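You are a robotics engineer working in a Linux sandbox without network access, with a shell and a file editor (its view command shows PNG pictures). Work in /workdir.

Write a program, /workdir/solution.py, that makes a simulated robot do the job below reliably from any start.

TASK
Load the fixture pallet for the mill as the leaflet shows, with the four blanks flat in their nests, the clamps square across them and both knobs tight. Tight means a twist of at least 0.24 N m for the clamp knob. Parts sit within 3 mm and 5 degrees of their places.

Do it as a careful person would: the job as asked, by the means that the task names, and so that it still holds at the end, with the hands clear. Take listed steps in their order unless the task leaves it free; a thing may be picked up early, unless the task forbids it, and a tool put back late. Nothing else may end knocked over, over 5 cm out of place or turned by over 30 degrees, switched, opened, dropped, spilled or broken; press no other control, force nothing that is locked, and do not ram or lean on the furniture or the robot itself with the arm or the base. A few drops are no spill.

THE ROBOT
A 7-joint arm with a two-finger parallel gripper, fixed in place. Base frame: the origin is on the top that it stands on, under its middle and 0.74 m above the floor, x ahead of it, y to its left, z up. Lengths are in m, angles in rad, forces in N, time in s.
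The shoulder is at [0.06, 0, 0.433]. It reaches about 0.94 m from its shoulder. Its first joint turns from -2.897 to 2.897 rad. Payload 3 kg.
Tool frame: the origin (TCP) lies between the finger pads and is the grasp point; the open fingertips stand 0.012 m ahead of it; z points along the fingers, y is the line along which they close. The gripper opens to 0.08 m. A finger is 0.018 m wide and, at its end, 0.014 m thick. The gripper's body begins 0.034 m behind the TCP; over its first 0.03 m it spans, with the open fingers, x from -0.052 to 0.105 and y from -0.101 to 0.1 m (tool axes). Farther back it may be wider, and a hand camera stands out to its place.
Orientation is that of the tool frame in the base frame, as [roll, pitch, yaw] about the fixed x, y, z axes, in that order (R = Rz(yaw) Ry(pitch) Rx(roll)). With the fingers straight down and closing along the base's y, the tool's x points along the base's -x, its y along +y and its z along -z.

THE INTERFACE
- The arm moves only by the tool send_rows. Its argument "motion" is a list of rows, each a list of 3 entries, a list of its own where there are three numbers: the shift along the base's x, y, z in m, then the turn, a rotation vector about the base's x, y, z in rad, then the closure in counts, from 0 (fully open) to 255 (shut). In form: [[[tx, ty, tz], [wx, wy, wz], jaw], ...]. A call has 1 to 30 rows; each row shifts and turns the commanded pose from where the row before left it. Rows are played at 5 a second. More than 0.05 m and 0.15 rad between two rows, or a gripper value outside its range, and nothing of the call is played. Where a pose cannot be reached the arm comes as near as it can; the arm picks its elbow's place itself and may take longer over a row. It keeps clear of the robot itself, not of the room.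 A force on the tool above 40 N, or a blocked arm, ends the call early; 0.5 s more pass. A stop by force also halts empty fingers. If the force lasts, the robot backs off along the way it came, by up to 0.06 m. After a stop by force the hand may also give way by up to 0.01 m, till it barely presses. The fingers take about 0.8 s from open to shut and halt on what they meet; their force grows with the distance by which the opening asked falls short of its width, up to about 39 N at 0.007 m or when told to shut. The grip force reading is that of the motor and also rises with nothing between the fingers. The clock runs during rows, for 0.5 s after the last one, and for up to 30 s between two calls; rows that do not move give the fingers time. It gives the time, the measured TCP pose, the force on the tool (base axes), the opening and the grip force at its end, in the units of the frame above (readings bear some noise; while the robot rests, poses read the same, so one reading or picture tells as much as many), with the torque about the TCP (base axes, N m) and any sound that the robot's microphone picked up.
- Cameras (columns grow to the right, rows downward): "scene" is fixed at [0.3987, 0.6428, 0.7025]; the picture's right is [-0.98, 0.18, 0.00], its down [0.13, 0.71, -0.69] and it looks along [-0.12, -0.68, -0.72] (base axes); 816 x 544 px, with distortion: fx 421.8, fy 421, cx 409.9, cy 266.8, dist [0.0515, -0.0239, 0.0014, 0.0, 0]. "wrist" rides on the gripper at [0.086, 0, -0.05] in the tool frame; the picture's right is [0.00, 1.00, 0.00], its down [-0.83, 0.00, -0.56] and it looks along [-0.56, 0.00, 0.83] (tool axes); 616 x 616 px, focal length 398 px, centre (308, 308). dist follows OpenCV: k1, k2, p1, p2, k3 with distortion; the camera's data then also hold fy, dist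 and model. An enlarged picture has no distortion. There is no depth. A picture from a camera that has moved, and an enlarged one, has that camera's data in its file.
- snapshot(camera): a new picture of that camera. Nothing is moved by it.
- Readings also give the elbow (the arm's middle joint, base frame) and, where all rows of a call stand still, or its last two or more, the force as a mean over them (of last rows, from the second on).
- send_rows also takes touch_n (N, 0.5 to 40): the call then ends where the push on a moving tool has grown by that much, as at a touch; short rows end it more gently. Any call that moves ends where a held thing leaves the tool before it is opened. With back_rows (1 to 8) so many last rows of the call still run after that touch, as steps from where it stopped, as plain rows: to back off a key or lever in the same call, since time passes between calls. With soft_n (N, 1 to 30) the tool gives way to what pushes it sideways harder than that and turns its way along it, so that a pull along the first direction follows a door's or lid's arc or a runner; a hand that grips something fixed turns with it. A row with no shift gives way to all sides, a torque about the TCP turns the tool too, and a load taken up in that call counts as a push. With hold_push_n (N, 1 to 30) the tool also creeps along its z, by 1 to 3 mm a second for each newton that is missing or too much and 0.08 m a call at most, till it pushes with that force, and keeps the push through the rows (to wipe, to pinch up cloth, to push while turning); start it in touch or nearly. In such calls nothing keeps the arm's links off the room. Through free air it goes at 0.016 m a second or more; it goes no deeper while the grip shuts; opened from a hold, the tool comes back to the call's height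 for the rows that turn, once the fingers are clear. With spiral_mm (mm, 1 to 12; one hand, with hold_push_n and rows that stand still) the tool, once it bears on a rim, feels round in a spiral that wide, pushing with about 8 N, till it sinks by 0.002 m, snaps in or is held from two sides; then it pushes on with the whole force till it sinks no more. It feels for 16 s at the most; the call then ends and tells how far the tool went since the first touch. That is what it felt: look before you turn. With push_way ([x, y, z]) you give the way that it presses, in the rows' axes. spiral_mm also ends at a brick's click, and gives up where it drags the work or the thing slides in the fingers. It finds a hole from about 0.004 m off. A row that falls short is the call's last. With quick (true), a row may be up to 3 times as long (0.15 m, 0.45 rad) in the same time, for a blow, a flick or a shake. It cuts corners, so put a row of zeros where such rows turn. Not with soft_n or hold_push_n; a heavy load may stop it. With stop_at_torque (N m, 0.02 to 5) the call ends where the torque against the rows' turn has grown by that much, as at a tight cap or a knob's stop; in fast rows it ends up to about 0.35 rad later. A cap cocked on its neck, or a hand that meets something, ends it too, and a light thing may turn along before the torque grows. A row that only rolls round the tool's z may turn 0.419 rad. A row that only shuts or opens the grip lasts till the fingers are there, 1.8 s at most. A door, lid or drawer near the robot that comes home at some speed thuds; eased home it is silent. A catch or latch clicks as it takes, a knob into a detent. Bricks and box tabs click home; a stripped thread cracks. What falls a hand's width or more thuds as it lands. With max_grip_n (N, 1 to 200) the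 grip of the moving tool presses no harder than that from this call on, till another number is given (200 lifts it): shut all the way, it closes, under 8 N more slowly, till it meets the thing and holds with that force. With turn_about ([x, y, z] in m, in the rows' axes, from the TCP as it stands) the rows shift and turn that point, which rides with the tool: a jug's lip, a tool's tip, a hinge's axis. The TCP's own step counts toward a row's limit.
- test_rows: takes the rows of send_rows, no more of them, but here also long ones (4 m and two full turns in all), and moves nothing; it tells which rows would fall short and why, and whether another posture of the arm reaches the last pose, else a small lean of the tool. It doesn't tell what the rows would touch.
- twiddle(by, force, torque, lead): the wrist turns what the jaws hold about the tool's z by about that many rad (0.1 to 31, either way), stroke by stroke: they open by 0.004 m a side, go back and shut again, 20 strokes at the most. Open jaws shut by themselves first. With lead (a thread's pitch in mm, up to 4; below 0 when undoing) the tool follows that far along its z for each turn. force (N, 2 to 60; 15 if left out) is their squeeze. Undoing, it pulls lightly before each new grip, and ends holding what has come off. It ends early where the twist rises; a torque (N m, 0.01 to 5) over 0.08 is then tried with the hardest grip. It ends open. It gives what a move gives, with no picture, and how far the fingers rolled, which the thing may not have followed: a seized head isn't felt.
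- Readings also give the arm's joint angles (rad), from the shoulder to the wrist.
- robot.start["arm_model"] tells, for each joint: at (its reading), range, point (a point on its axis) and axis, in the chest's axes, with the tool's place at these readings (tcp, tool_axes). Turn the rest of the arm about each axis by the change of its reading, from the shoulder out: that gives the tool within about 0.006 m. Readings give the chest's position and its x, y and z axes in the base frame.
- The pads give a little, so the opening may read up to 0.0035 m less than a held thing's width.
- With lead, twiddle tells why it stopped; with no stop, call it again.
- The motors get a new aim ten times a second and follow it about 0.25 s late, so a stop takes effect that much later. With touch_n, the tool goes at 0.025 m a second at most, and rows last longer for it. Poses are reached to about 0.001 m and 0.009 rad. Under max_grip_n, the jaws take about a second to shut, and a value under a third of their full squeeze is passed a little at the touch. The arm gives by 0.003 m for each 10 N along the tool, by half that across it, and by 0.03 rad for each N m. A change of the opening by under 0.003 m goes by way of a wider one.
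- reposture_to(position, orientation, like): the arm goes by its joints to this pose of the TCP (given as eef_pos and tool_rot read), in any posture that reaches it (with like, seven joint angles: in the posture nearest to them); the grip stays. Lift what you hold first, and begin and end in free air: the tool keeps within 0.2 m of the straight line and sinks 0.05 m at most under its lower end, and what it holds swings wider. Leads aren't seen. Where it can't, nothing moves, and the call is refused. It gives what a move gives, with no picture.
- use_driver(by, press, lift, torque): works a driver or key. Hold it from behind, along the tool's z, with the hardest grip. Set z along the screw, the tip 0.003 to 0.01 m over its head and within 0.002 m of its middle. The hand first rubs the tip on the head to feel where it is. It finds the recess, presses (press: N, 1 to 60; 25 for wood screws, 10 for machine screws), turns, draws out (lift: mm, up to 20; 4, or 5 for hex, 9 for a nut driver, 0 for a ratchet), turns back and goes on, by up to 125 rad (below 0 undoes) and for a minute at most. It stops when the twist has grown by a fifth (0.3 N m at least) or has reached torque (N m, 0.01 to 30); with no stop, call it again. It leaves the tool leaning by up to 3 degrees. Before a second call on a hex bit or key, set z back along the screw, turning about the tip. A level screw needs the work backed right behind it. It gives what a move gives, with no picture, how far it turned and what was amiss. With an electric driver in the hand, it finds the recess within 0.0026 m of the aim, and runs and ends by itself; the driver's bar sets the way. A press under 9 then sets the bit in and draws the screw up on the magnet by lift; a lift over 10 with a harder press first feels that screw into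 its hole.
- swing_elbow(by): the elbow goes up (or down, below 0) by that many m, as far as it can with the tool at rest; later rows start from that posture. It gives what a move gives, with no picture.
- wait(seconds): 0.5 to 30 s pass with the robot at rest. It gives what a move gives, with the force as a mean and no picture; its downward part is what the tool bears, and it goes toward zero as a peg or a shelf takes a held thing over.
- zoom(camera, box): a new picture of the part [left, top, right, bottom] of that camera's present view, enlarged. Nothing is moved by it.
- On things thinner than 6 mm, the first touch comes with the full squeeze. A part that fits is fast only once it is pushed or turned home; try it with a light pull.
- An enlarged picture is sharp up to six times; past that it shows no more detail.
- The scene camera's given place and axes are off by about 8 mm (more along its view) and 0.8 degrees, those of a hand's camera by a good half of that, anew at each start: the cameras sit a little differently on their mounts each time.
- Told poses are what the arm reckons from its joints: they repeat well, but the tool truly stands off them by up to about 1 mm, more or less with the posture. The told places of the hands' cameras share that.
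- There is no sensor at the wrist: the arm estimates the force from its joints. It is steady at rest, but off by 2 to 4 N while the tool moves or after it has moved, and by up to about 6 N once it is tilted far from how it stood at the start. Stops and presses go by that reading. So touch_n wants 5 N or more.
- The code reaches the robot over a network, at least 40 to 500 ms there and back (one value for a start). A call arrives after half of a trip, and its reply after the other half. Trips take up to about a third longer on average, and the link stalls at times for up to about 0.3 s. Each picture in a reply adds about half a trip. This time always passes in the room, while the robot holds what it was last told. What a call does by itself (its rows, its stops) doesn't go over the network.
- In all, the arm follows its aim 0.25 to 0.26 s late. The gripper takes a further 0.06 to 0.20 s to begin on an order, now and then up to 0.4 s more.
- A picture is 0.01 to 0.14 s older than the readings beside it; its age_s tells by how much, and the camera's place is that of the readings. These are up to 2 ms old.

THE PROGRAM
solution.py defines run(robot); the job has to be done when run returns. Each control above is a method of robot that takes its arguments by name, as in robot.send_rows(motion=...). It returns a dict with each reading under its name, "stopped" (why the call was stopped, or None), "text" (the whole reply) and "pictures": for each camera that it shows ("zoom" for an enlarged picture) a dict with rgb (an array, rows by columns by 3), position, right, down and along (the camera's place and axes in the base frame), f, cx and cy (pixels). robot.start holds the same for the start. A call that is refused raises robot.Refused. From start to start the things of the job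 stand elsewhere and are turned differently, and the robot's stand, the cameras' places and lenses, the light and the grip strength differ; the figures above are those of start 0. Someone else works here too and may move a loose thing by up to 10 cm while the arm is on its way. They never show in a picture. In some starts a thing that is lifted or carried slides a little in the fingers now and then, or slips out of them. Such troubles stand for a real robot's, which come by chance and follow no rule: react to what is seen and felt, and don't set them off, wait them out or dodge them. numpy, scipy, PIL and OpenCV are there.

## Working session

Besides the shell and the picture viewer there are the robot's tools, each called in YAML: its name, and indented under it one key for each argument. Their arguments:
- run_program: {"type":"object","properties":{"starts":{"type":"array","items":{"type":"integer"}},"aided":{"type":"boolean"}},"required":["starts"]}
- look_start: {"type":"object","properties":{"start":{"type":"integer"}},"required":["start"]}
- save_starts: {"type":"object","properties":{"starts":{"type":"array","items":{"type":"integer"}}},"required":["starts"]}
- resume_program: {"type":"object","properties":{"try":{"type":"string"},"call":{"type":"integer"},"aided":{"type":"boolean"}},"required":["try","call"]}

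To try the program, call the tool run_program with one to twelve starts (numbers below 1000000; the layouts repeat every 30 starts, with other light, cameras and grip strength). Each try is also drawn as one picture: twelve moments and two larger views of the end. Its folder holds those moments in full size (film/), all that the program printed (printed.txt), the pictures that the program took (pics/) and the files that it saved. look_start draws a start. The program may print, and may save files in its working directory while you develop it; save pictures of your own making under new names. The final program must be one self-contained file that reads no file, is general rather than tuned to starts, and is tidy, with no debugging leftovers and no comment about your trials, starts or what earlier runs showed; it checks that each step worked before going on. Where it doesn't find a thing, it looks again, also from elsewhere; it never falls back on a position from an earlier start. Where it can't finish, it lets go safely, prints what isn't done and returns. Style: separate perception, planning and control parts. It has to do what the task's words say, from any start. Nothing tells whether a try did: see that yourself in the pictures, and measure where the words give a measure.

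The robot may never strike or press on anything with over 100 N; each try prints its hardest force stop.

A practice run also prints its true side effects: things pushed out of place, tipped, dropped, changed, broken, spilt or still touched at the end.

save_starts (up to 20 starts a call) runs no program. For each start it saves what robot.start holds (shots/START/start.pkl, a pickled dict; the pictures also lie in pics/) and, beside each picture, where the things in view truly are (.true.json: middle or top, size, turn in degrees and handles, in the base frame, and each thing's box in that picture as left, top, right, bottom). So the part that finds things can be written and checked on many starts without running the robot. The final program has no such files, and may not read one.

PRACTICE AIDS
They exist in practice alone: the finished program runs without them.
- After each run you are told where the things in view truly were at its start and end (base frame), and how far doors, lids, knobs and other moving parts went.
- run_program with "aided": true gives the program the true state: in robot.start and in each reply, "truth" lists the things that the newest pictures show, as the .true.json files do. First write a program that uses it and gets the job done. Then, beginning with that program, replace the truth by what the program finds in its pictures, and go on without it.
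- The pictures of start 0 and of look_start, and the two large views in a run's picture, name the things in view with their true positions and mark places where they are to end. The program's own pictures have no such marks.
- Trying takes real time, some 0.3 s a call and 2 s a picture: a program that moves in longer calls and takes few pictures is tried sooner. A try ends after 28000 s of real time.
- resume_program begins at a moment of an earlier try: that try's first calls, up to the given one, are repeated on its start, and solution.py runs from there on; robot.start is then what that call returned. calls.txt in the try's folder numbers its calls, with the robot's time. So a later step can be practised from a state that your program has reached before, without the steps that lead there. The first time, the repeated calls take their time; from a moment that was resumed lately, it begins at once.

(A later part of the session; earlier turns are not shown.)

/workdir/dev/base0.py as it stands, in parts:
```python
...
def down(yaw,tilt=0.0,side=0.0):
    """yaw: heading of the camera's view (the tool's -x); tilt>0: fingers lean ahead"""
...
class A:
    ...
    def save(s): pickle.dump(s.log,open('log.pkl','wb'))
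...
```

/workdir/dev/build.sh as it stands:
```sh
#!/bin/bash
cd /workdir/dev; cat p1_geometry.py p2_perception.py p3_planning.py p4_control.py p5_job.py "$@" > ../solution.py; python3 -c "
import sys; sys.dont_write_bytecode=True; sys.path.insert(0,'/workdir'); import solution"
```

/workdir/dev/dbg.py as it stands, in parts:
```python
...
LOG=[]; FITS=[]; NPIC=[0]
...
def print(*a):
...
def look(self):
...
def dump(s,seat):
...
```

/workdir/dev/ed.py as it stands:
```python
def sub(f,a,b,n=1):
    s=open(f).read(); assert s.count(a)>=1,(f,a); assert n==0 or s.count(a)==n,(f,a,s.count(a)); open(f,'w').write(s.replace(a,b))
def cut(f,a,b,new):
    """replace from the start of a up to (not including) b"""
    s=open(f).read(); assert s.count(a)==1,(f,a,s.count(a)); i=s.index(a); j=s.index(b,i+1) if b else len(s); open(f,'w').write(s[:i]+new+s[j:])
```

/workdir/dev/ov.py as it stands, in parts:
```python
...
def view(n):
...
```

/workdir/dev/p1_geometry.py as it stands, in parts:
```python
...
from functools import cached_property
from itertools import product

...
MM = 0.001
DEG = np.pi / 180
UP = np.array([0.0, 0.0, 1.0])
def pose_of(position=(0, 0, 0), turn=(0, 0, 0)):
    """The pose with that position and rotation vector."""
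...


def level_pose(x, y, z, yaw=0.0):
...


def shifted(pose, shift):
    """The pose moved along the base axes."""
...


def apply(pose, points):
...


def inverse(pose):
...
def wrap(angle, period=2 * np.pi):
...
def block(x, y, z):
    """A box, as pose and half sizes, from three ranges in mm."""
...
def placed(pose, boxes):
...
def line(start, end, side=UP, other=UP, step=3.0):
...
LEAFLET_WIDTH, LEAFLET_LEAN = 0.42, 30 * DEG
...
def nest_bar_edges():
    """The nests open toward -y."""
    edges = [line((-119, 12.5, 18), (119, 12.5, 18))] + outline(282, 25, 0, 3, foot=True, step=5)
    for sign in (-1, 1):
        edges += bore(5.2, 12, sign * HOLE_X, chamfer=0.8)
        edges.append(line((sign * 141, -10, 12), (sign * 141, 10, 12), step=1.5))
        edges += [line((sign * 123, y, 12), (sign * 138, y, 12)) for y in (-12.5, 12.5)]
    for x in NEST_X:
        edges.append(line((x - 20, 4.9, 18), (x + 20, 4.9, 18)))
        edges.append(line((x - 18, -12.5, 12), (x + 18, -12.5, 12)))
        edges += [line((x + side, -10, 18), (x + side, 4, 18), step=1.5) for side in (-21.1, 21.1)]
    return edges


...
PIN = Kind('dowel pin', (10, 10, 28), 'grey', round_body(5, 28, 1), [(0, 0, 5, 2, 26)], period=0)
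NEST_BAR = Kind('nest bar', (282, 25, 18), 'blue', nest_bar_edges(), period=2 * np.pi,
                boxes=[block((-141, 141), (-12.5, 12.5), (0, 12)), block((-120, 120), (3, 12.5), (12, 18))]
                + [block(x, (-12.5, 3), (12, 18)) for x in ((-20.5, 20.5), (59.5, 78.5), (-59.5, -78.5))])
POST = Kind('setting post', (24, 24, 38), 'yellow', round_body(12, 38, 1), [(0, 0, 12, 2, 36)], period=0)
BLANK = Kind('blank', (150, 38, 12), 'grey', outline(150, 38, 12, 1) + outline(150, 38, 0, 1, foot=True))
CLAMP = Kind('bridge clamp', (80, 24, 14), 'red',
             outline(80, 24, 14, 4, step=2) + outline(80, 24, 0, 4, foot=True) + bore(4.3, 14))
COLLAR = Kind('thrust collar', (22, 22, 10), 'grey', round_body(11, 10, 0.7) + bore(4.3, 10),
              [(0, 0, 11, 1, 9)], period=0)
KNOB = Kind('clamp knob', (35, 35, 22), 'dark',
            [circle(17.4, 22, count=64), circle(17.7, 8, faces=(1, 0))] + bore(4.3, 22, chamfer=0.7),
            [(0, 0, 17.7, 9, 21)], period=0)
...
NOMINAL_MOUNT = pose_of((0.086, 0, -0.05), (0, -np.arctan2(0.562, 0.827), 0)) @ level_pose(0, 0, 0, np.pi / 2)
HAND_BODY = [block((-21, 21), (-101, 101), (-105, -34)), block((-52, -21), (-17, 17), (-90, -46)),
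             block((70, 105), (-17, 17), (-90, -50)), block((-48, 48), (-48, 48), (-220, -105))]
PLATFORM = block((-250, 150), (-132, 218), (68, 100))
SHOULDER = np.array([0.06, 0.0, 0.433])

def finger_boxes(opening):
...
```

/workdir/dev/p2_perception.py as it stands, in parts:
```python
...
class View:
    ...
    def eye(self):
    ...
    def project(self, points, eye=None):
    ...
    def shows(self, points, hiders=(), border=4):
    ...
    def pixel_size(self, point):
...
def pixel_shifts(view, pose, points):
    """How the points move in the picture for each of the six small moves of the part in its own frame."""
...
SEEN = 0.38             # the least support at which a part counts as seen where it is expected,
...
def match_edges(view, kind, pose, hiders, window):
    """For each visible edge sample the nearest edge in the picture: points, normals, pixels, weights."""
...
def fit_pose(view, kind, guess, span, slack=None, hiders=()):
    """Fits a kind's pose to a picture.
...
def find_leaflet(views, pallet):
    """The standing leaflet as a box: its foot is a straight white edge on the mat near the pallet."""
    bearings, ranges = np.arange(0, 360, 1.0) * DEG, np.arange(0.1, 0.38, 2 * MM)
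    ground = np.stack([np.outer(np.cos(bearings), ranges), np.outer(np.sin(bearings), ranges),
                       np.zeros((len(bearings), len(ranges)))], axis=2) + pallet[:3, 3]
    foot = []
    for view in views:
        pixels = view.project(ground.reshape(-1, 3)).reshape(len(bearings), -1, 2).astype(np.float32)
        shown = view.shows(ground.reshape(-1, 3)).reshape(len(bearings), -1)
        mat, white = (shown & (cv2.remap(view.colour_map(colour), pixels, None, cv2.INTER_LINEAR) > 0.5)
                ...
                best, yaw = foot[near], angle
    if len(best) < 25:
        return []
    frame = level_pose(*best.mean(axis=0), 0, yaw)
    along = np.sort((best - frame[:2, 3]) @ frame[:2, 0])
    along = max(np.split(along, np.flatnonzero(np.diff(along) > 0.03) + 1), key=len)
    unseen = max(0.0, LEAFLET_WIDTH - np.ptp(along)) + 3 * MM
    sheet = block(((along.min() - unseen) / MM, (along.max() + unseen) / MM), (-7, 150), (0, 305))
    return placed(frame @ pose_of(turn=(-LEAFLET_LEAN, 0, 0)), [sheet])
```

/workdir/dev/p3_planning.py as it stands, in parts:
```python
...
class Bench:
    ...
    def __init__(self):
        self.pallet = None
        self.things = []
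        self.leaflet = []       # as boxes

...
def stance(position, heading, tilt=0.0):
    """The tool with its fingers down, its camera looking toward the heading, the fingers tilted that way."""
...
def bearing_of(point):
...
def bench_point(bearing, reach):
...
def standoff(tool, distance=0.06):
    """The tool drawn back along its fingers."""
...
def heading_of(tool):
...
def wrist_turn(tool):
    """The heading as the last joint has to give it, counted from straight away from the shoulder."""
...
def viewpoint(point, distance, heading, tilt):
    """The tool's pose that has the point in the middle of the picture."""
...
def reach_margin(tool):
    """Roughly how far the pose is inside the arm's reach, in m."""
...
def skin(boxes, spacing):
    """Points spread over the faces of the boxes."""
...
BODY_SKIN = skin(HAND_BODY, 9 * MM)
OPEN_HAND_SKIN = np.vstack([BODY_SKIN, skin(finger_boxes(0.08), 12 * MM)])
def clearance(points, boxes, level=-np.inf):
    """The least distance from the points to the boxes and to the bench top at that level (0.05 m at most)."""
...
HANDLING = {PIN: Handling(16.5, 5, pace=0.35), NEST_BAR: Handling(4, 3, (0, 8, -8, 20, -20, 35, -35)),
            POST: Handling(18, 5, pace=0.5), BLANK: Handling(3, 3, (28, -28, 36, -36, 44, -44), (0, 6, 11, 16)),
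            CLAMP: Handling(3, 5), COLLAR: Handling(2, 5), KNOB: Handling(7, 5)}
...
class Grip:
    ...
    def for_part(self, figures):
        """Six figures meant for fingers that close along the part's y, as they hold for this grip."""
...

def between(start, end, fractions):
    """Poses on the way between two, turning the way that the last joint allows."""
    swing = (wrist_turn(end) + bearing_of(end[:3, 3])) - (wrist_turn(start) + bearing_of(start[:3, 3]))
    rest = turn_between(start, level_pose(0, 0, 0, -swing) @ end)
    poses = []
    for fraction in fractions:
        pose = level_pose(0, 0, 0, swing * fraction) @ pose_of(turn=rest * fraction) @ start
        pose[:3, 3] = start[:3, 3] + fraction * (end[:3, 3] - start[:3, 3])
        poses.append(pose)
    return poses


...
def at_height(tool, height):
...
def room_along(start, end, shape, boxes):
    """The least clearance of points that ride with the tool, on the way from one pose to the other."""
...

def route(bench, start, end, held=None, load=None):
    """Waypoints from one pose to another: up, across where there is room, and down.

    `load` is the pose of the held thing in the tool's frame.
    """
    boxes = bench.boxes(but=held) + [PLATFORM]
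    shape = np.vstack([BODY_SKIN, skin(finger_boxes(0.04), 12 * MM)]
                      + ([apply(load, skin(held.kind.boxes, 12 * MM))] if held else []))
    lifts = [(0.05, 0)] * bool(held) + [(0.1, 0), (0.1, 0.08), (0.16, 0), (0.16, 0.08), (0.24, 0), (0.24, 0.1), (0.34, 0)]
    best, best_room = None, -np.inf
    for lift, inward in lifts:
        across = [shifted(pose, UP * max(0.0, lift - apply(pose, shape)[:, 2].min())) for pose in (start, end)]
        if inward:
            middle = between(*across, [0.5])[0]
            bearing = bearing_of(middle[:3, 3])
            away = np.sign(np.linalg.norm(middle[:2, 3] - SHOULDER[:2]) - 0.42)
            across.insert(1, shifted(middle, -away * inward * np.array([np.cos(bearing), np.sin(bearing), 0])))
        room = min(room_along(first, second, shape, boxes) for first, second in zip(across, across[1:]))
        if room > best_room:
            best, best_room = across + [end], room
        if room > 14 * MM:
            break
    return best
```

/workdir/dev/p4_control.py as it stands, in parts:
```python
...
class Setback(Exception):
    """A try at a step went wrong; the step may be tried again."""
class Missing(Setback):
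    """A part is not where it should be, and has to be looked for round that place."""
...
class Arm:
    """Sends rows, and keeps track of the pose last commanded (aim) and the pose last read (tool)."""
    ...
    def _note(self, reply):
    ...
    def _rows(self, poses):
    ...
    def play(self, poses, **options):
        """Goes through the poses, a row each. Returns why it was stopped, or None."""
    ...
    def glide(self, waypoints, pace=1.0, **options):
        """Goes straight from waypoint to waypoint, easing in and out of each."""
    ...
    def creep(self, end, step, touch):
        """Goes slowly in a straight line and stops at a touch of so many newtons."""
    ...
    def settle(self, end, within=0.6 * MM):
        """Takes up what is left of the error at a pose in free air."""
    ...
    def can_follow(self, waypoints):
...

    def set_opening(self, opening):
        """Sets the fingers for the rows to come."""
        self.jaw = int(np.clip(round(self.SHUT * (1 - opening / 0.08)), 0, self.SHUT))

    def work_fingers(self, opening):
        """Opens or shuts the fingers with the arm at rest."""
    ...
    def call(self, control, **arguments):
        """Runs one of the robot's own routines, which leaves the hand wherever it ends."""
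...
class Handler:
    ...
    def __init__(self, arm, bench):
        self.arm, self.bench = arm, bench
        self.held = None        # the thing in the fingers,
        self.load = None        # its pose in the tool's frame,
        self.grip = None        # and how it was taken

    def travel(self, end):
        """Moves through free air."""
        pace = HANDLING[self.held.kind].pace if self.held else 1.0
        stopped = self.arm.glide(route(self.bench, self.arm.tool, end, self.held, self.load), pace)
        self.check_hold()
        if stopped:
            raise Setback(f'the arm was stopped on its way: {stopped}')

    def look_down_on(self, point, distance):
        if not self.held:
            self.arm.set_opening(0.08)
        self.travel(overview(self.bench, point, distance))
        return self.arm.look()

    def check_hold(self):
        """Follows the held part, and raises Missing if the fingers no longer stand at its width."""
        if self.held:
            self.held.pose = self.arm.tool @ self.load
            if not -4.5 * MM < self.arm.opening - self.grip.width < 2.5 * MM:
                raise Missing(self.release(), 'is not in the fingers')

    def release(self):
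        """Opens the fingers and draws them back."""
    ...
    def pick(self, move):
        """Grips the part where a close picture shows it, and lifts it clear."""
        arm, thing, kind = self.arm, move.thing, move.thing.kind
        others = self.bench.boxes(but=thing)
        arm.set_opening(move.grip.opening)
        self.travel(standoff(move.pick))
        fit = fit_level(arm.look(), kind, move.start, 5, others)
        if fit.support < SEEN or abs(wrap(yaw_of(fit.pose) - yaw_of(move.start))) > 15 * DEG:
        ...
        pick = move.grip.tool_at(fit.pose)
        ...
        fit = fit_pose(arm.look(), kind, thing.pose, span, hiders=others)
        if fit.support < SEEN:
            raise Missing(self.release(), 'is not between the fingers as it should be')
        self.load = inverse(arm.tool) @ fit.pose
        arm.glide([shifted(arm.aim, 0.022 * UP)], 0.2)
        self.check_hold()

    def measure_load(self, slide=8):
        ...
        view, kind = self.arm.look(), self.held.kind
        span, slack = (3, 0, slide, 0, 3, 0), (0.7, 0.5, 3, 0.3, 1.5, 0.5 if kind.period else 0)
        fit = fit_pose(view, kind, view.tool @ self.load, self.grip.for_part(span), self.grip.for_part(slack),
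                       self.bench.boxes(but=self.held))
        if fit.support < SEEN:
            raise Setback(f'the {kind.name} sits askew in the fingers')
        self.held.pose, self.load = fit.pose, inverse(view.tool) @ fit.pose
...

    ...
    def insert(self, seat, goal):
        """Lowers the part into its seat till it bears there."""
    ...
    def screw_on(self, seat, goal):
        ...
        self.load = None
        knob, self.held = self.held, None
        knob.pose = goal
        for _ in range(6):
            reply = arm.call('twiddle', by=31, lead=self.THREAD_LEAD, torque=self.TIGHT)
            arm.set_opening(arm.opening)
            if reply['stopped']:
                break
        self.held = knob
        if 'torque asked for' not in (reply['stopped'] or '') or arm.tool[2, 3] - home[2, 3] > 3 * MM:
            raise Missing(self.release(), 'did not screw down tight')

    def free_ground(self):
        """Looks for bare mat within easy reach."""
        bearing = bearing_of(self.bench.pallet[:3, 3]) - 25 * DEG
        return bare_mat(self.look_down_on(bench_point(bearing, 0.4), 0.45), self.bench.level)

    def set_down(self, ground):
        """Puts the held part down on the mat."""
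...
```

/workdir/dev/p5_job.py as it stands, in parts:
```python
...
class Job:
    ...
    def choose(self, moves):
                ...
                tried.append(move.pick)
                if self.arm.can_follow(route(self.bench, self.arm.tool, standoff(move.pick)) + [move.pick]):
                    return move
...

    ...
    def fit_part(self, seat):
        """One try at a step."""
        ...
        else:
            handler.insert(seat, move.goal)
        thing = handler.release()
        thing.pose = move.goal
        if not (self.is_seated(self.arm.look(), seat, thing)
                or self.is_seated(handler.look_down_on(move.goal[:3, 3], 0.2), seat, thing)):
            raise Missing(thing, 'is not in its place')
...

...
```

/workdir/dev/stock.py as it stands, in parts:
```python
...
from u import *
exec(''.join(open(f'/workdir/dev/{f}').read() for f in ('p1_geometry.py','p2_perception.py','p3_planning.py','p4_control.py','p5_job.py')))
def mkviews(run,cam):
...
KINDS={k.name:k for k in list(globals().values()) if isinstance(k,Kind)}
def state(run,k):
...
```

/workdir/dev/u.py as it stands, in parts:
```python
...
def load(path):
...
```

```bash
cd /workdir/runs; sed -n '/^== 1 /,/^== 2/p' 012_start1/dbg.txt | cut -c1-130; cd ../dev; python3 ov.py ../runs/012_start3 ../m1.png 2 500 29:bar 40:bar; python3 - <<'P'
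from stock import *
run='../runs/012_start1'; b,cam=state(run,0); V=mkviews(run,cam)
ims=[]
for v in V[16:]:
    p=np.array([[0.415,0.082,0.025]])
    if v.shows(p,border=30)[0] and len(ims)<6 and np.linalg.norm(v.eye[:3,3]-p)<0.45:
        u,w=v.project(p)[0]; h=int(0.04/v.pixel_size(p[0])); k=165/h
        im=cv2.warpAffine(v.rgb,np.array([[k,0,-k*(u-h)],[0,k,-k*(w-h)]]),(333,333),flags=cv2.INTER_CUBIC); cv2.putText(im,str(V.index(v)),(5,20),0,0.6,(255,255,0),2); ims.append(im)
while len(ims)<6: ims.append(ims[0]*0)
a=np.vstack([np.hstack(ims[:3]),np.hstack(ims[3:])]); m=np.array(Image.open('../m1.png'))[:,:999]
Image.fromarray(np.vstack([a,m])).save('../m0.png')
P
```

```text
== 1 dowel pin -130.0 72.5 call 40 cpu 55
  pick (504.1 263.3 5.7; 32.7 lean 0.0) hold [ 0.   0.  28.5] turn 2 tilt 0 skew 0 open 20 cost 1.3 put turn 1
    fit #16 dowel pin d [-0.58 -0.57  0.  ] [ 0. -0.  0.] s0.72 n88
    fit #17 dowel pin d [ 0.64 -0.53  0.  ] [ 0.  0. -0.] s0.63 n32
    held w8.8 load [-0.96 -0.14 28.43] q [ 0.4   0.71  0.09  2.22 -0.28  0.23  0.17]
      [49] t131 send_rows {} [427.7  94.3  65.3] F [-0.7, -0.4, 0.6] M [0.19, 0.11, 0.02] w0.0 ['stopped in row 23: the held thing
Setback: the dowel pin is not in the fingers.
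    fit #18 dowel pin d [-1.32  2.9  -0.  ] [-0. -0. -0.] s0.21 n82
stock #19 rack(532,317) bar(388,-57) bar(375,34) clamp(232,-16) clamp(186,51) post(436,248) blank(741,393) blank(698,440) blank(78
  pick (540.8 334.4 5.7; 32.7 lean 0.0) hold [ 0.   0.  28.5] turn -2 tilt 0 skew 0 open 20 cost 1.3 put turn 1
    fit #20 dowel pin d [-0.5  -0.45  0.  ] [-0. -0.  0.] s0.65 n88
    fit #21 dowel pin d [ 0.28 -0.01 -0.  ] [-0.  0.  0.] s0.63 n32
    held w8.8 load [-0.17 -0.18 28.43] q [ 0.41  0.81  0.16  1.97 -0.32  0.38  0.26]
    fit #22 dowel pin d [ 0.27  0.06 -0.12] [ 0.04 -0.09  0.  ] s0.85 n54
    fit #22 pallet d [-0.1  -0.07 -0.  ] [ 0. -0. -0.] s0.54 n374
      [68] t169 send_rows {'touch_n': 10} [429.   93.3  35.2] F [-1.7, 1.3, 2.4] M [-0.09, -0.02, -0.07] w8.8 ['stopped in row 19:
    left -0.0 [-0.27 -0.02 -0.02]
    fit #23 dowel pin d [-0.09 -0.17 -0.  ] [ 0. -0.  0.] s0.70 n82
== 2 dowel pin 130.0 -72.5 call 71 cpu 59
```

View /workdir/m0.png

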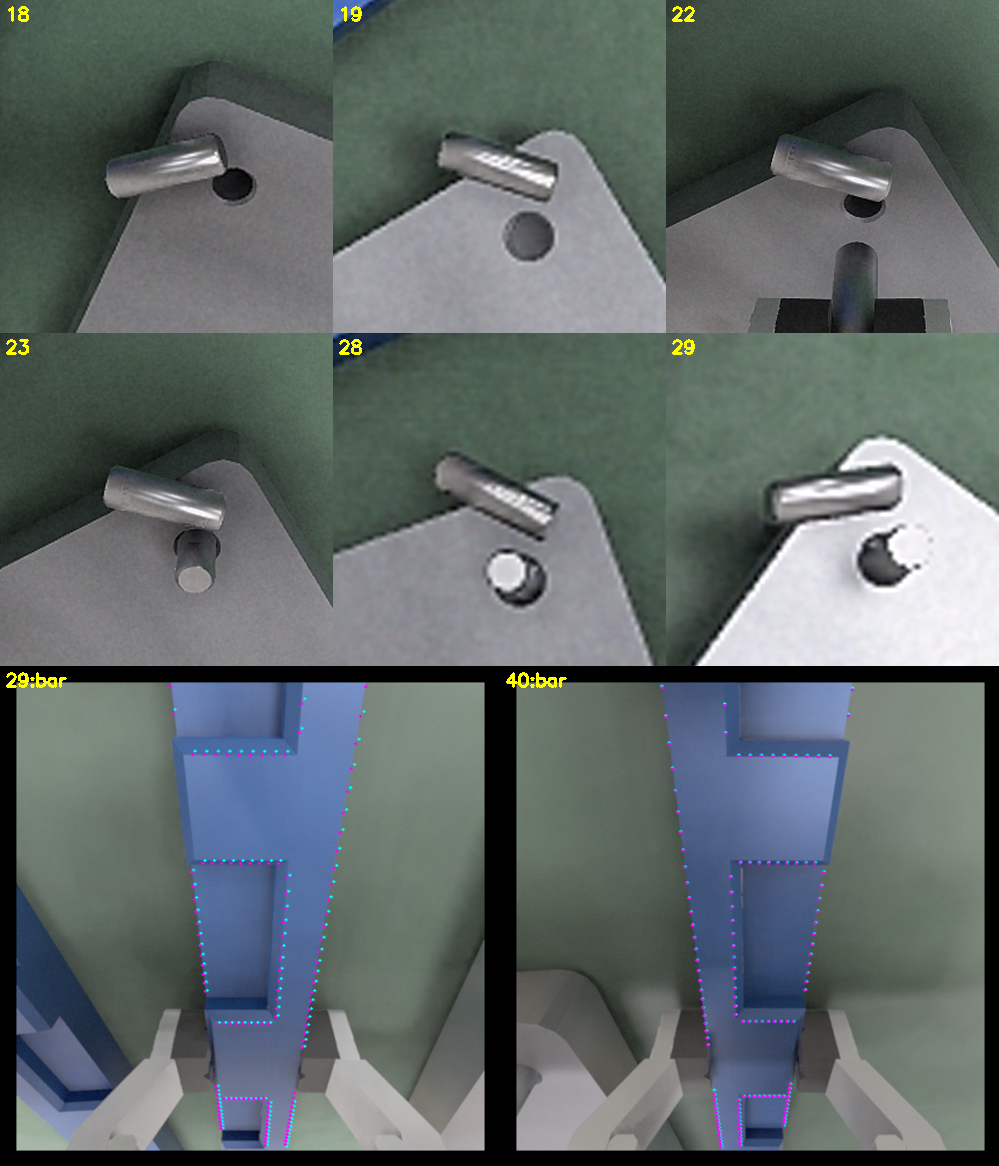

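```bash
cd /workdir/dev; cat > resid.py <<'P'
from stock import *
import collections
R=collections.defaultdict(list)
for run in sys.argv[2:]:
    b,cam=state(run,0); V=mkviews(run,cam); F=pickle.load(open(run+'/fits.pkl','rb'))
    for f in F:
        kind=KINDS[f['kind']]; v=V[f['n']]
        if sys.argv[1] not in kind.name or v.pixel_size(f['pose'][:3,3])>0.32*MM: continue
        pts,n,found,w=match_edges(v,kind,f['pose'],f['hiders'],4)
        px,sh=pixel_shifts(v,f['pose'],pts); rows=np.einsum('ij,ijk->ik',n,sh); miss=((found-px)*n).sum(1)
        side=np.sign(apply(inverse(f['pose']),v.eye[:3,3])[0])
        for p,r,m,ww in zip(pts*1000,rows,miss,w):
            ax=0 if abs(r[0])>abs(r[1]) else 1
            key=('x',round(p[0]*side,1),round(p[2],1)) if ax==0 else ('y',round(p[1],1),round(p[2],1))
            R[key].append((m/r[ax]*1000*(side if ax==0 else 1),ww))
for k in sorted(R):
    a=np.array(R[k])
    if len(a)>40: print(k,len(a),'off mm',np.percentile(a[:,0],[20,50,80]).round(2),'w',np.percentile(a[:,1],[20,50]).round(2))
P
python3 resid.py bar ../runs/012_start[03456]
cat > hull.py <<'P'

def _run(robot):
    job=Job(robot); arm=job.arm
    arm.set_opening(0.02)
    arm.glide([at_height(arm.aim,0.42)])
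    P=np.array([0.40,-0.42,0])
    for tilt in (0,-30,-40,-50,-60,50,60,70,80):
        h=bearing_of(P)+(90*DEG if tilt>0 else 0)
        top=stance(P+UP*0.10,h,tilt*DEG)
        if not arm.can_follow([at_height(top,0.3),top,shifted(top,-0.08*UP)]): builtins.print(tilt,'no'); continue
        arm.glide([at_height(top,0.3),top])
        if tilt in (0,-60,80): arm.look()
        s=arm.creep(shifted(top,-0.095*UP),3*MM,7)
        builtins.print(tilt,(arm.tool[:3,3]*1000).round(1),round(np.arccos(min(1,-arm.tool[2,2]))/DEG,1),arm.force,(s or '')[:30],LOG[-1]['moment'])
        arm.glide([top])
P
./build.sh dbg.py hull.py
```

```text
('x', np.float64(-18.9), np.float64(18.0)) 207 off mm [-0.01  0.71  1.19] w [0.35 0.44]
('x', np.float64(18.9), np.float64(18.0)) 207 off mm [-0.07  0.09  0.4 ] w [0.4  0.54]
('x', np.float64(61.1), np.float64(18.0)) 207 off mm [-0.22 -0.01  0.35] w [0.62 0.73]
('x', np.float64(76.9), np.float64(18.0)) 207 off mm [-0.02  0.    0.03] w [0.33 0.64]
('y', np.float64(-12.5), np.float64(12.0)) 622 off mm [-0.01  0.03  0.09] w [0.7  0.78]
('y', np.float64(4.9), np.float64(18.0)) 637 off mm [-0.09 -0.05 -0.01] w [0.48 0.64]
('y', np.float64(12.5), np.float64(18.0)) 919 off mm [-0.03  0.01  0.05] w [0.71 0.76]
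```

run_program:
  starts: [0]

```text
start 0: the program ran to its end; ended at 83 s after 41 calls; force stops 2, the hardest at 40 N; side effects: none; picture: runs/013_start0/film.png
truly, at the start (base frame, m): nest bar middle [0.418, 0.021, 0.009], turned -45.0 degrees; nest bar middle [0.475, -0.134, 0.009], turned 139.0 degrees; bar blank middle [0.758, 0.452, 0.018], turned -155.0 degrees; bar blank middle [0.785, 0.394, 0.018], turned -155.0 degrees; bar blank middle [0.812, 0.336, 0.018], turned -155.0 degrees; bar blank middle [0.839, 0.278, 0.018], turned -155.0 degrees; dowel pin middle [0.542, 0.341, 0.019], turned -161.0 degrees; dowel pin middle [0.504, 0.328, 0.019], turned -161.0 degrees; dowel pin middle [0.467, 0.315, 0.019], turned -161.0 degrees; dowel pin middle [0.429, 0.301, 0.019], turned -161.0 degrees; setting post middle [0.401, 0.231, 0.019], turned -112.0 degrees; bridge clamp middle [0.24, 0.152, 0.007], turned -144.0 degrees; thrust collar middle [0.429, 0.17, 0.005], turned -150.0 degrees; bridge clamp middle [0.277, -0.068, 0.007], turned -112.0 degrees; thrust collar middle [0.357, 0.164, 0.005], turned -143.0 degrees; clamp knob middle [0.32, 0.024, 0.011], turned -163.0 degrees
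truly, at the end (base frame, m): nest bar middle [0.418, 0.021, 0.009], turned -45.0 degrees; nest bar middle [0.475, -0.134, 0.009], turned 139.0 degrees; bar blank middle [0.758, 0.452, 0.018], turned -155.0 degrees; bar blank middle [0.785, 0.394, 0.018], turned -155.0 degrees; bar blank middle [0.812, 0.336, 0.018], turned -155.0 degrees; bar blank middle [0.839, 0.278, 0.018], turned -155.0 degrees; dowel pin middle [0.542, 0.341, 0.019], turned -161.0 degrees; dowel pin middle [0.504, 0.328, 0.019], turned -161.0 degrees; dowel pin middle [0.467, 0.315, 0.019], turned -161.0 degrees; dowel pin middle [0.429, 0.301, 0.019], turned -161.0 degrees; setting post middle [0.401, 0.231, 0.019], turned -112.0 degrees; bridge clamp middle [0.24, 0.152, 0.007], turned -144.0 degrees; thrust collar middle [0.429, 0.17, 0.005], turned -150.0 degrees; bridge clamp middle [0.277, -0.068, 0.007], turned -112.0 degrees; thrust collar middle [0.357, 0.164, 0.005], turned -143.0 degrees; clamp knob middle [0.32, 0.024, 0.011], turned -163.0 degrees
0 [ 399.5 -419.7   12.5] 0.1 [ 1.8  0.1 -0.5] stopped in row 30: the force o [0.06, 0.13, -0.14]
-30 [ 400.4 -420.3   15.2] 30.1 [ 0.8 -0.4  1. ] stopped in row 30: the force o [0.26, -0.24, -0.02]
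-40 [ 388.5 -411.2  100.9] 35.2 [ 1.8 -1.3 -1.1] stopped in row 15: the arm was [0.35, 0.12, -0.07]
-50 [ 382.1 -406.4  135.6] 37.6 [ 2.5 -0.4 -2.9] stopped in row 3: the arm was  [0.39, 0.22, 0.0]
-60 [ 372.7 -398.3  135.7] 37.7 [ 3.7 -0.5 -0.9] stopped in row 2: the arm was  [0.46, 0.19, -0.06]
50 [ 398.9 -419.7   40.1] 49.2 [-0.6  2.1  2.7] stopped in row 23: the force o [0.01, 0.33, -0.24]
60 [ 400.1 -419.9   60.4] 60.2 [ 1.6 -1.1 -1.3] stopped in row 15: the force o [0.3, -0.16, 0.17]
70 [ 400.1 -419.2   78.5] 69.7 [ 2.2 -1.  -0.5] stopped in row 10: the force o [0.21, 0.07, 0.16]
80 [ 400.3 -421.    94.9] 79.7 [ 2.4 -1.2  1.5] stopped in row 4: the force on [0.22, 0.22, 0.06]
```

```bash
cd /workdir/dev; sed -i 's/P=np.array(\[0.40,-0.42,0\])/P=np.array([0.30,-0.33,0])/; s/for tilt in (0,-30,-40,-50,-60,50,60,70,80)/for tilt in (-40,-45,-50,-55,-60,-70,-80,35,40,45)/; s/h=bearing_of(P)+(90\*DEG if tilt>0 else 0)/h=bearing_of(P)+90*DEG/; s/if tilt in (0,-60,80): arm.look()/pass/; s/P+UP\*0.10/P+UP*0.09/; s/-0.095\*UP/-0.085*UP/;s/-0.08\*UP/-0.07*UP/' hull.py; ./build.sh dbg.py hull.py
```

```text
(no output)
```

run_program:
  starts: [0]

```text
start 0: the program ran to its end; ended at 120 s after 41 calls; force stops 0; side effects: none; picture: runs/014_start0/film.png
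truly, at the start (base frame, m): nest bar middle [0.418, 0.021, 0.009], turned -45.0 degrees; nest bar middle [0.475, -0.134, 0.009], turned 139.0 degrees; bar blank middle [0.758, 0.452, 0.018], turned -155.0 degrees; bar blank middle [0.785, 0.394, 0.018], turned -155.0 degrees; bar blank middle [0.812, 0.336, 0.018], turned -155.0 degrees; bar blank middle [0.839, 0.278, 0.018], turned -155.0 degrees; dowel pin middle [0.542, 0.341, 0.019], turned -161.0 degrees; dowel pin middle [0.504, 0.328, 0.019], turned -161.0 degrees; dowel pin middle [0.467, 0.315, 0.019], turned -161.0 degrees; dowel pin middle [0.429, 0.301, 0.019], turned -161.0 degrees; setting post middle [0.401, 0.231, 0.019], turned -112.0 degrees; bridge clamp middle [0.24, 0.152, 0.007], turned -144.0 degrees; thrust collar middle [0.429, 0.17, 0.005], turned -150.0 degrees; bridge clamp middle [0.277, -0.068, 0.007], turned -112.0 degrees; thrust collar middle [0.357, 0.164, 0.005], turned -143.0 degrees; clamp knob middle [0.32, 0.024, 0.011], turned -163.0 degrees
truly, at the end (base frame, m): nest bar middle [0.418, 0.021, 0.009], turned -45.0 degrees; nest bar middle [0.475, -0.134, 0.009], turned 139.0 degrees; bar blank middle [0.758, 0.452, 0.018], turned -155.0 degrees; bar blank middle [0.785, 0.394, 0.018], turned -155.0 degrees; bar blank middle [0.812, 0.336, 0.018], turned -155.0 degrees; bar blank middle [0.839, 0.278, 0.018], turned -155.0 degrees; dowel pin middle [0.542, 0.341, 0.019], turned -161.0 degrees; dowel pin middle [0.504, 0.328, 0.019], turned -161.0 degrees; dowel pin middle [0.467, 0.315, 0.019], turned -161.0 degrees; dowel pin middle [0.429, 0.301, 0.019], turned -161.0 degrees; setting post middle [0.401, 0.231, 0.019], turned -112.0 degrees; bridge clamp middle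 [0.24, 0.152, 0.007], turned -144.0 degrees; thrust collar middle [0.429, 0.17, 0.005], turned -150.0 degrees; bridge clamp middle [0.277, -0.068, 0.007], turned -112.0 degrees; thrust collar middle [0.357, 0.164, 0.005], turned -143.0 degrees; clamp knob middle [0.32, 0.024, 0.011], turned -163.0 degrees
-40 [ 301.2 -328.9   15. ] 40.0 [ 0.2  0.2 -1.4] stopped in row 28: the force o [0.12, 0.0, -0.05]
-45 [ 299.9 -330.2   15.3] 45.0 [ 1.4  0.6 -0.7] stopped in row 28: the force o [0.08, 0.01, -0.11]
-50 [ 299.7 -330.7   14.9] 50.1 [ 1.9 -0.6  1. ] stopped in row 28: the force o [0.22, -0.09, -0.26]
-55 [ 300.  -329.6   16.7] 54.7 [ 0.  -0.7 -0.7] stopped in row 27: the force o [0.18, -0.05, -0.03]
-60 [ 300.5 -330.2   22.8] 60.0 [-0.1  1.  -1.8] stopped in row 25: the force o [0.13, -0.09, 0.05]
-70 [ 299.1 -330.    33.8] 70.1 [ 3.3  1.1 -2.1] stopped in row 21: the force o [0.03, 0.1, -0.07]
-80 [ 300.2 -330.    43.6] 80.0 [ 4.2 -0.3 -2.7] stopped in row 18: the force o [0.09, 0.23, -0.35]
35 [ 300.5 -330.2   15.3] 34.9 [-0.7 -1.  -1.2] stopped in row 28: the force o [0.2, -0.24, -0.16]
40 [ 300.3 -330.4   22.4] 39.2 [ 0.3 -0.5 -1.6] stopped in row 26: the force o [0.1, -0.1, -0.07]
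45 [ 299.3 -329.7   32.9] 45.0 [-0.6 -0.4 -0.2] stopped in row 22: the force o [0.15, -0.15, -0.16]
```

```bash
cd /workdir/dev; python3 - <<'P'
from ed import *
f='p1_geometry.py'
sub(f,"block((-52, -21), (-17, 17), (-90, -46)),\n             block((70, 105), (-17, 17), (-90, -50))","block((-52, -21), (-17, 17), (-90, -45)),\n             block((70, 105), (-17, 17), (-90, -58))")
sub(f,"""        edges += [line((x + side, -10, 18), (x + side, 4, 18), step=1.5) for side in (-21.1, 21.1)]
""","""        for side in (-1, 1):
            inward = (-side, 0, 0)
            edges.append(line((x + side * 21.1, -10, 18), (x + side * 21.1, 4, 18), step=1.5))
            edges.append(line((x + side * 19.4, -11, 12), (x + side * 19.4, 2, 12), inward, inward, 1.5))
""")
sub(f,"from itertools import product","from itertools import islice, product")
f='p3_planning.py'
sub(f,"""    swing = (wrist_turn(end) + bearing_of(end[:3, 3])) - (wrist_turn(start) + bearing_of(start[:3, 3]))
""","""    swing = wrist_turn(end) - wrist_turn(start)
    swing = (wrap(swing) if abs(swing) > 330 * DEG else swing) + bearing_of(end[:3, 3]) - bearing_of(start[:3, 3])
""")
cut(f,"def route(bench",None,'''def routes(bench, start, end, held=None, load=None):
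    """Lists of waypoints from one pose to another, the lowest first: up, across where there is room, and down.

    `load` is the pose of the held thing in the tool's frame.
    """
    boxes = bench.boxes(but=held) + [PLATFORM]
    shape = np.vstack([BODY_SKIN, skin(finger_boxes(0.04), 12 * MM)]
                      + ([apply(load, skin(held.kind.boxes, 12 * MM))] if held else []))
    tight = []
    for lift, inward in product((0.05, 0.1, 0.16, 0.24, 0.34)[not held:], (0, 0.08)):
        across = [shifted(pose, UP * max(0.0, lift - apply(pose, shape)[:, 2].min())) for pose in (start, end)]
        if inward:
            middle = between(*across, [0.5])[0]
            bearing = bearing_of(middle[:3, 3])
            away = np.sign(np.linalg.norm(middle[:2, 3] - SHOULDER[:2]) - 0.42)
            across.insert(1, shifted(middle, -away * inward * np.array([np.cos(bearing), np.sin(bearing), 0])))
        room = min(room_along(first, second, shape, boxes) for first, second in zip(across, across[1:]))
        if room > 14 * MM:
            yield across + [end]
        elif room > 2 * MM:
            tight.append((room, across + [end]))
    yield from (waypoints for _, waypoints in sorted(tight, key=lambda route: -route[0]))


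def retreat(tool):
    """Waypoints that lift a gripped part clear: straight up at first, then the way that the hand came."""
    raised = shifted(tool, 12 * MM * UP)
    return [raised, standoff(raised, 12 * MM + 0.07 * np.linalg.norm(tool[:2, 2]))]
''')
sub(f,'''def between(start''','''def side_views(bench, point, distance):
    """The tool's poses for pictures of the point, aslant from the left and from the right."""
    poses = []
    for side in (1, -1):
        choices = (viewpoint(point, distance + extra, bearing_of(point) + side * turn * DEG, tilt * DEG)
                   for extra, turn, tilt in product((0, 0.06), (65, 90, 45, 25), (-6, -18, 8)))
        poses += islice((tool for tool in choices if reach_margin(tool) > 0.015 and
                         clearance(apply(tool, OPEN_HAND_SKIN), bench.boxes() + [PLATFORM, COLUMN]) > 25 * MM), 1)
    return poses


def between(start''')
sub(f,"        self.leaflet = []       # as boxes","        self.leaflet = []       # as boxes, with the wall behind it")
sub('p1_geometry.py',"SHOULDER = np.array","COLUMN = block((-60, 190), (-130, 130), (100, 560))         # the arm's own first links\nSHOULDER = np.array")
f='p2_perception.py'
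sub(f,'''    """The standing leaflet as a box: its foot is a straight white edge on the mat near the pallet."""''','''    """Boxes for the standing leaflet and the wall behind it. Its foot is a straight white edge near the pallet."""''')
sub(f,"""    return placed(frame @ pose_of(turn=(-LEAFLET_LEAN, 0, 0)), [sheet])""","""    side = np.sign(apply(inverse(pallet), frame[:3, 3])[1])
    wall = block((-900, 900), (side * 430, side * 600), (0, 900))
    return placed(frame @ pose_of(turn=(-LEAFLET_LEAN, 0, 0)), [sheet]) + placed(pallet, [wall])""")
f='p4_control.py'
sub(f,'''    def set_opening(self''','''    def unwind(self):
        """Rolls the hand till the last joint is back in the middle of its range."""
        angle = -self.joints[6]
        self.play([self.aim @ level_pose(0, 0, 0, angle * fraction)
                   for fraction in np.linspace(0, 1, int(abs(angle) / self.ROW_TURN) + 2)[1:]])

    def set_opening(self''')
cut(f,"    def travel(self, end):","    def look_down_on",'''    def way_to(self, end, beyond=()):
        """Waypoints to a pose that the arm can follow, and go on from through those beyond; None if there are none."""
        choices = islice(routes(self.bench, self.arm.tool, end, self.held, self.load), 3 if beyond else 10)
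        return next((way for way in choices if self.arm.can_follow([*way, *beyond])), None)

    def travel(self, end):
        """Moves through free air."""
        way = self.way_to(end)
        if not way:
            self.stand_tall()
            way = self.way_to(end)
        if not way:
            raise Setback('the arm finds no way')
        stopped = self.arm.glide(way, HANDLING[self.held.kind].pace if self.held else 1.0)
        self.check_hold()
        if stopped:
            raise Setback(f'the arm was stopped on its way: {stopped}')

    def stand_tall(self):
        """Draws the hand back and up, and brings the arm into its plainest posture."""
        arm = self.arm
        arm.glide([standoff(arm.aim)], 0.4)
        arm.glide([at_height(arm.aim, 0.25)], 0.4)
        self.check_hold()
        bearing = bearing_of(self.bench.pallet[:3, 3]) if self.bench.pallet is not None else 0.0
        pose = stance(bench_point(bearing, 0.4) + 0.3 * UP, bearing)
        try:
            arm.call('reposture_to', position=pose[:3, 3].tolist(), like=[bearing, 0, 0, 2.4, 0, 0.7, 0],
                     orientation=Rotation.from_matrix(pose[:3, :3]).as_euler('xyz').tolist())
        except arm.robot.Refused:
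            arm.call('swing_elbow', by=0.3)
        self.check_hold()

''')
sub(f,'''    def check_hold(self):''','''    def look_round(self, point, distance):
        """Pictures of a point from above and, where the arm gets there, from two sides."""
        views = [self.look_down_on(point, distance)]
        for tool in side_views(self.bench, point, distance):
            if self.way_to(tool):
                self.travel(tool)
                views.append(self.arm.look())
        return views

    def check_hold(self):''')
sub(f,"""        if fit.support < SEEN:
            raise Missing(self.release(), 'is not between the fingers as it should be')
        self.load = inverse(arm.tool) @ fit.pose
        arm.glide([shifted(arm.aim, 0.022 * UP)], 0.2)
""","""        if fit.support > SEEN:
            self.load = inverse(arm.tool) @ fit.pose
        arm.glide(retreat(arm.aim), 0.3)
""")
sub(f,"""        fit = fit_pose(view, kind, view.tool @ self.load, self.grip.for_part(span), self.grip.for_part(slack),
                       self.bench.boxes(but=self.held))
        if fit.support < SEEN:
""","""        fit = fit_pose(view, kind, view.tool @ self.load, self.grip.for_part(span), self.grip.for_part(slack),
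                       self.bench.boxes(but=self.held))
        if fit.support < 0.6 * SEEN:
""")
sub(f,"span, slack = (3, 0, slide, 0, 3, 0), (0.7, 0.5, 3, 0.3, 1.5,","span, slack = (3, 0, slide, 0, 6, 0), (0.7, 0.5, 3, 0.3, 2,")
cut(f,"        self.load = None\n        knob, self.held = self.held, None","    def free_ground",'''        knob, self.held = self.held, None
        knob.pose = goal
        tight = False
        for _ in range(8):
            stopped = arm.call('twiddle', by=31, lead=self.THREAD_LEAD, torque=self.TIGHT)['stopped']
            arm.work_fingers(max(arm.opening, KNOB.width + 12 * MM))
            tight = 'torque asked for' in (stopped or '')
            if tight:
                break
            arm.settle(stance((*home[:2, 3], max(arm.tool[2, 3], home[2, 3])), heading_of(arm.tool)))
        depth = home[2, 3] - arm.tool[2, 3]
        arm.glide([standoff(arm.aim)], 0.4)
        arm.unwind()
        if not tight or depth < -3 * MM:
            raise Missing(knob, 'did not screw down tight')

''')
f='p5_job.py'
sub(f,"if self.arm.can_follow(route(self.bench, self.arm.tool, standoff(move.pick)) + [move.pick]):","if self.handler.way_to(standoff(move.pick), [move.pick, *retreat(move.pick)]):")
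sub(f,"""            handler.insert(seat, move.goal)
        thing = handler.release()
        thing.pose = move.goal
""","""            handler.insert(seat, move.goal)
            handler.release()
        thing = move.thing
        thing.pose = move.goal
""")
P
python3 resid.py bar ../runs/012_start[03456]; python3 - <<'P'
from stock import *
run='../runs/012_start3'; b,cam=state(run,0); V=mkviews(run,cam); F=pickle.load(open(run+'/fits.pkl','rb'))
print([(f['n'],round(fit_pose(V[f['n']],NEST_BAR,f['guess'],f['span'],f['slack'],f['hiders']).support,2)) for f in F if f['kind']=='nest bar'])
P
python3 - <<'P'
import pickle
L=pickle.load(open('/workdir/runs/012_start3/log.pkl','rb'))
print([e for e in L if e['tag']=='test_rows'][0]['text'])
P
cat ../shots/0/pics/*wrist*.true.json | head -c 700
```

```text
('x', np.float64(-59.4), np.float64(12.0)) 184 off mm [-0.87  0.27  0.59] w [0.9  0.91]
('x', np.float64(-18.9), np.float64(18.0)) 207 off mm [-0.01  0.71  1.19] w [0.35 0.44]
('x', np.float64(18.9), np.float64(18.0)) 207 off mm [-0.07  0.09  0.4 ] w [0.4  0.54]
('x', np.float64(20.6), np.float64(12.0)) 184 off mm [0.01 0.13 0.45] w [0.64 0.74]
('x', np.float64(61.1), np.float64(18.0)) 207 off mm [-0.22 -0.01  0.35] w [0.62 0.73]
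('x', np.float64(76.9), np.float64(18.0)) 207 off mm [-0.02  0.    0.03] w [0.33 0.64]
('x', np.float64(78.6), np.float64(12.0)) 104 off mm [0.04 0.08 0.11] w [0.51 0.67]
('y', np.float64(-12.5), np.float64(12.0)) 622 off mm [-0.01  0.03  0.09] w [0.7  0.78]
('y', np.float64(4.9), np.float64(18.0)) 637 off mm [-0.09 -0.05 -0.01] w [0.48 0.64]
('y', np.float64(12.5), np.float64(18.0)) 919 off mm [-0.03  0.01  0.05] w [0.71 0.76]
[(28, np.float64(0.82)), (28, np.float64(0.53)), (29, np.float64(0.51)), (31, np.float64(0.16)), (31, np.float64(0.25)), (33, np.float64(0.85)), (33, np.float64(0.57)), (34, np.float64(0.66)), (35, np.float64(0.79)), (36, np.float64(0.8)), (39, np.float64(0.89)), (39, np.float64(0.6)), (40, np.float64(0.6)), (42, np.float64(0.81)), (42, np.float64(0.52)), (43, np.float64(0.62)), (45, np.float64(0.86)), (45, np.float64(0.55)), (46, np.float64(0.62)), (47, np.float64(0.72)), (48, np.float64(0.85))]
every row is in reach
{"time_s": 0.0, "things": [{"name": "nest bar", "centre": [0.418, 0.021, 0.009], "size": [0.282, 0.025, 0.018], "yaw": -45.0, "tilt": 0, "foot_top_z": [0.0, 0.018], "box": [0, 243, 17, 281]}, {"name": "nest bar", "centre": [0.475, -0.134, 0.009], "size": [0.282, 0.025, 0.018], "yaw": 139.0, "tilt": 0, "foot_top_z": [0.0, 0.018]}, {"name": "bar blank", "centre": [0.758, 0.452, 0.018], "size": [0.15, 0.038, 0.012], "yaw": -155.0, "tilt": 0, "foot_top_z": [0.012, 0.024], "box": [278, 461, 337, 519]}, {"name": "bar blank", "centre": [0.785, 0.394, 0.018], "size": [0.15, 0.038, 0.012], "yaw": -155.0, "tilt": 0, "foot_top_z": [0.012, 0.024], "box": [243, 471, 304, 527]}, {"name": "bar blank", "cen
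```

```bash
cd /workdir/dev; cat > drop.py <<'P'

# ---- practice harness: lets go of the part at a random moment of the carry
import os
RNG=np.random.default_rng(int.from_bytes(os.urandom(4),'little'))
ARMED=[None]; PHASE=[None]; DROPS=[]; HANDLER=[None]
def phase(cls,name,tag):
    old=getattr(cls,name)
    def g(self,*a,**k):
        PHASE.append(tag)
        try: return old(self,*a,**k)
        finally: PHASE.pop()
    setattr(cls,name,g)
phase(Handler,'pick','lift'); phase(Handler,'line_up','entry'); phase(Handler,'travel','travel')
_play=Arm.play
def play(self,poses,**options):
    h=HANDLER[0]
    if ARMED[0] and h.held and PHASE[-1]==ARMED[0] and (PHASE[-1]!='travel' or 'entry' in PHASE):
        k=int(RNG.integers(2 if ARMED[0]=='lift' else 0,len(poses))); ARMED[0]=None
        poses=(poses+[poses[-1]]*4)[:k+4]
        if len(poses)>30: _play(self,poses[:-20]); poses=poses[-20:]; k=16
        rows=self._rows(poses); self.set_opening(h.grip.width+7*MM)
        for r in rows[k:]: r[2]=self.jaw
        print('DROP',h.held.kind.name,PHASE[-1],k)
        self._note(self.robot.send_rows(motion=rows)); self.aim=self.tool
        return 'dropped'
    return _play(self,poses,**options)
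Arm.play=play
def arm_drop(job,p):
    HANDLER[0]=job.handler; ARMED[0]=str(RNG.choice(['lift','travel','entry'],p=[0.06,0.66,0.28])) if RNG.random()<p else None
P
cat > collect.py <<'P'

MODE=int(RNG.integers(4))
CHANCE=[{PIN:1,NEST_BAR:1,POST:1},{NEST_BAR:.5,POST:1,BLANK:1},{BLANK:.5,CLAMP:.7,COLLAR:1,KNOB:1},{CLAMP:.6,COLLAR:.7,KNOB:1}][MODE]
def complete(s,seat):
    if MODE==0 and s.seats.index(seat)>6 or MODE==1 and s.seats.index(seat)>10: return
    dump(s,seat)
    for attempt in range(4):
        try:
            arm_drop(s,CHANCE.get(seat.kind,0)*(1,0.7,0.3,0)[attempt]); armed=ARMED[0]
            return s.fit_part(seat)
        except Setback as e:
            print('Setback:',e)
            if 'no loose' in str(e): return
            if isinstance(e,Missing):
                s.bench.things.remove(e.thing); s.doubt=e.thing.pose[:3,3]*(1,1,0)
                if armed and not ARMED[0]:
                    n0=len(LOG); views=s.handler.look_round(s.doubt+UP*0.02,0.33)
                    DROPS.append(dict(kind=seat.kind.name,seat=s.seats.index(seat),last=e.thing.pose,views=[v.n for v in views],pallet=s.bench.pallet,leaflet=s.bench.leaflet,phase=armed,
                        things=[(t.kind.name,t.pose,t.fitted) for t in s.bench.things],truth=[x.get('truth') for x in LOG[n0:] if x['tag']=='snapshot']))
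                    pickle.dump(DROPS,open('drops.pkl','wb'))
Job.complete=complete
P
./build.sh dbg.py drop.py collect.py
```

```text
(no output)
```

run_program:
  starts: [1,4,7,8,9,10,11,12,13,14]
  aided: true

```text
start 1: the simulator could not run this start; take another

start 4: the simulator could not run this start; take another

start 7: the simulator could not run this start; take another

start 8: the simulator could not run this start; take another

start 9: the simulator could not run this start; take another

start 10: the simulator could not run this start; take another

start 11: the simulator could not run this start; take another

start 12: the simulator could not run this start; take another

start 13: the simulator could not run this start; take another

start 14: the simulator could not run this start; take another
```

```bash
cd /workdir; ls -la runs | tail -6; ls runs/015* 2>/dev/null | head; df -h . /tmp | cat; free -m; wc -c solution.py
```

```text
drwxr-xr-x  4 agent agent 4096 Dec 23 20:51 015_start13
drwxr-xr-x  4 agent agent 4096 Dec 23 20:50 015_start14
drwxr-xr-x  4 agent agent 4096 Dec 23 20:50 015_start4
drwxr-xr-x  4 agent agent 4096 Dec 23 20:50 015_start7
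drwxr-xr-x  4 agent agent 4096 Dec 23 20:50 015_start8
drwxr-xr-x  4 agent agent 4096 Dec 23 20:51 015_start9
runs/015_start1:
pics
printed.txt
solution.py

runs/015_start10:
pics
printed.txt
solution.py

Filesystem      Size  Used Avail Use% Mounted on
/dev/vda        252G  2.1G   80G   3% /
/dev/vda        252G  2.1G   80G   3% /
               total        used        free      shared  buff/cache   available
Mem:            3984         325        3725          13         115        3659
Swap:              0           0           0
78707 solution.py
```

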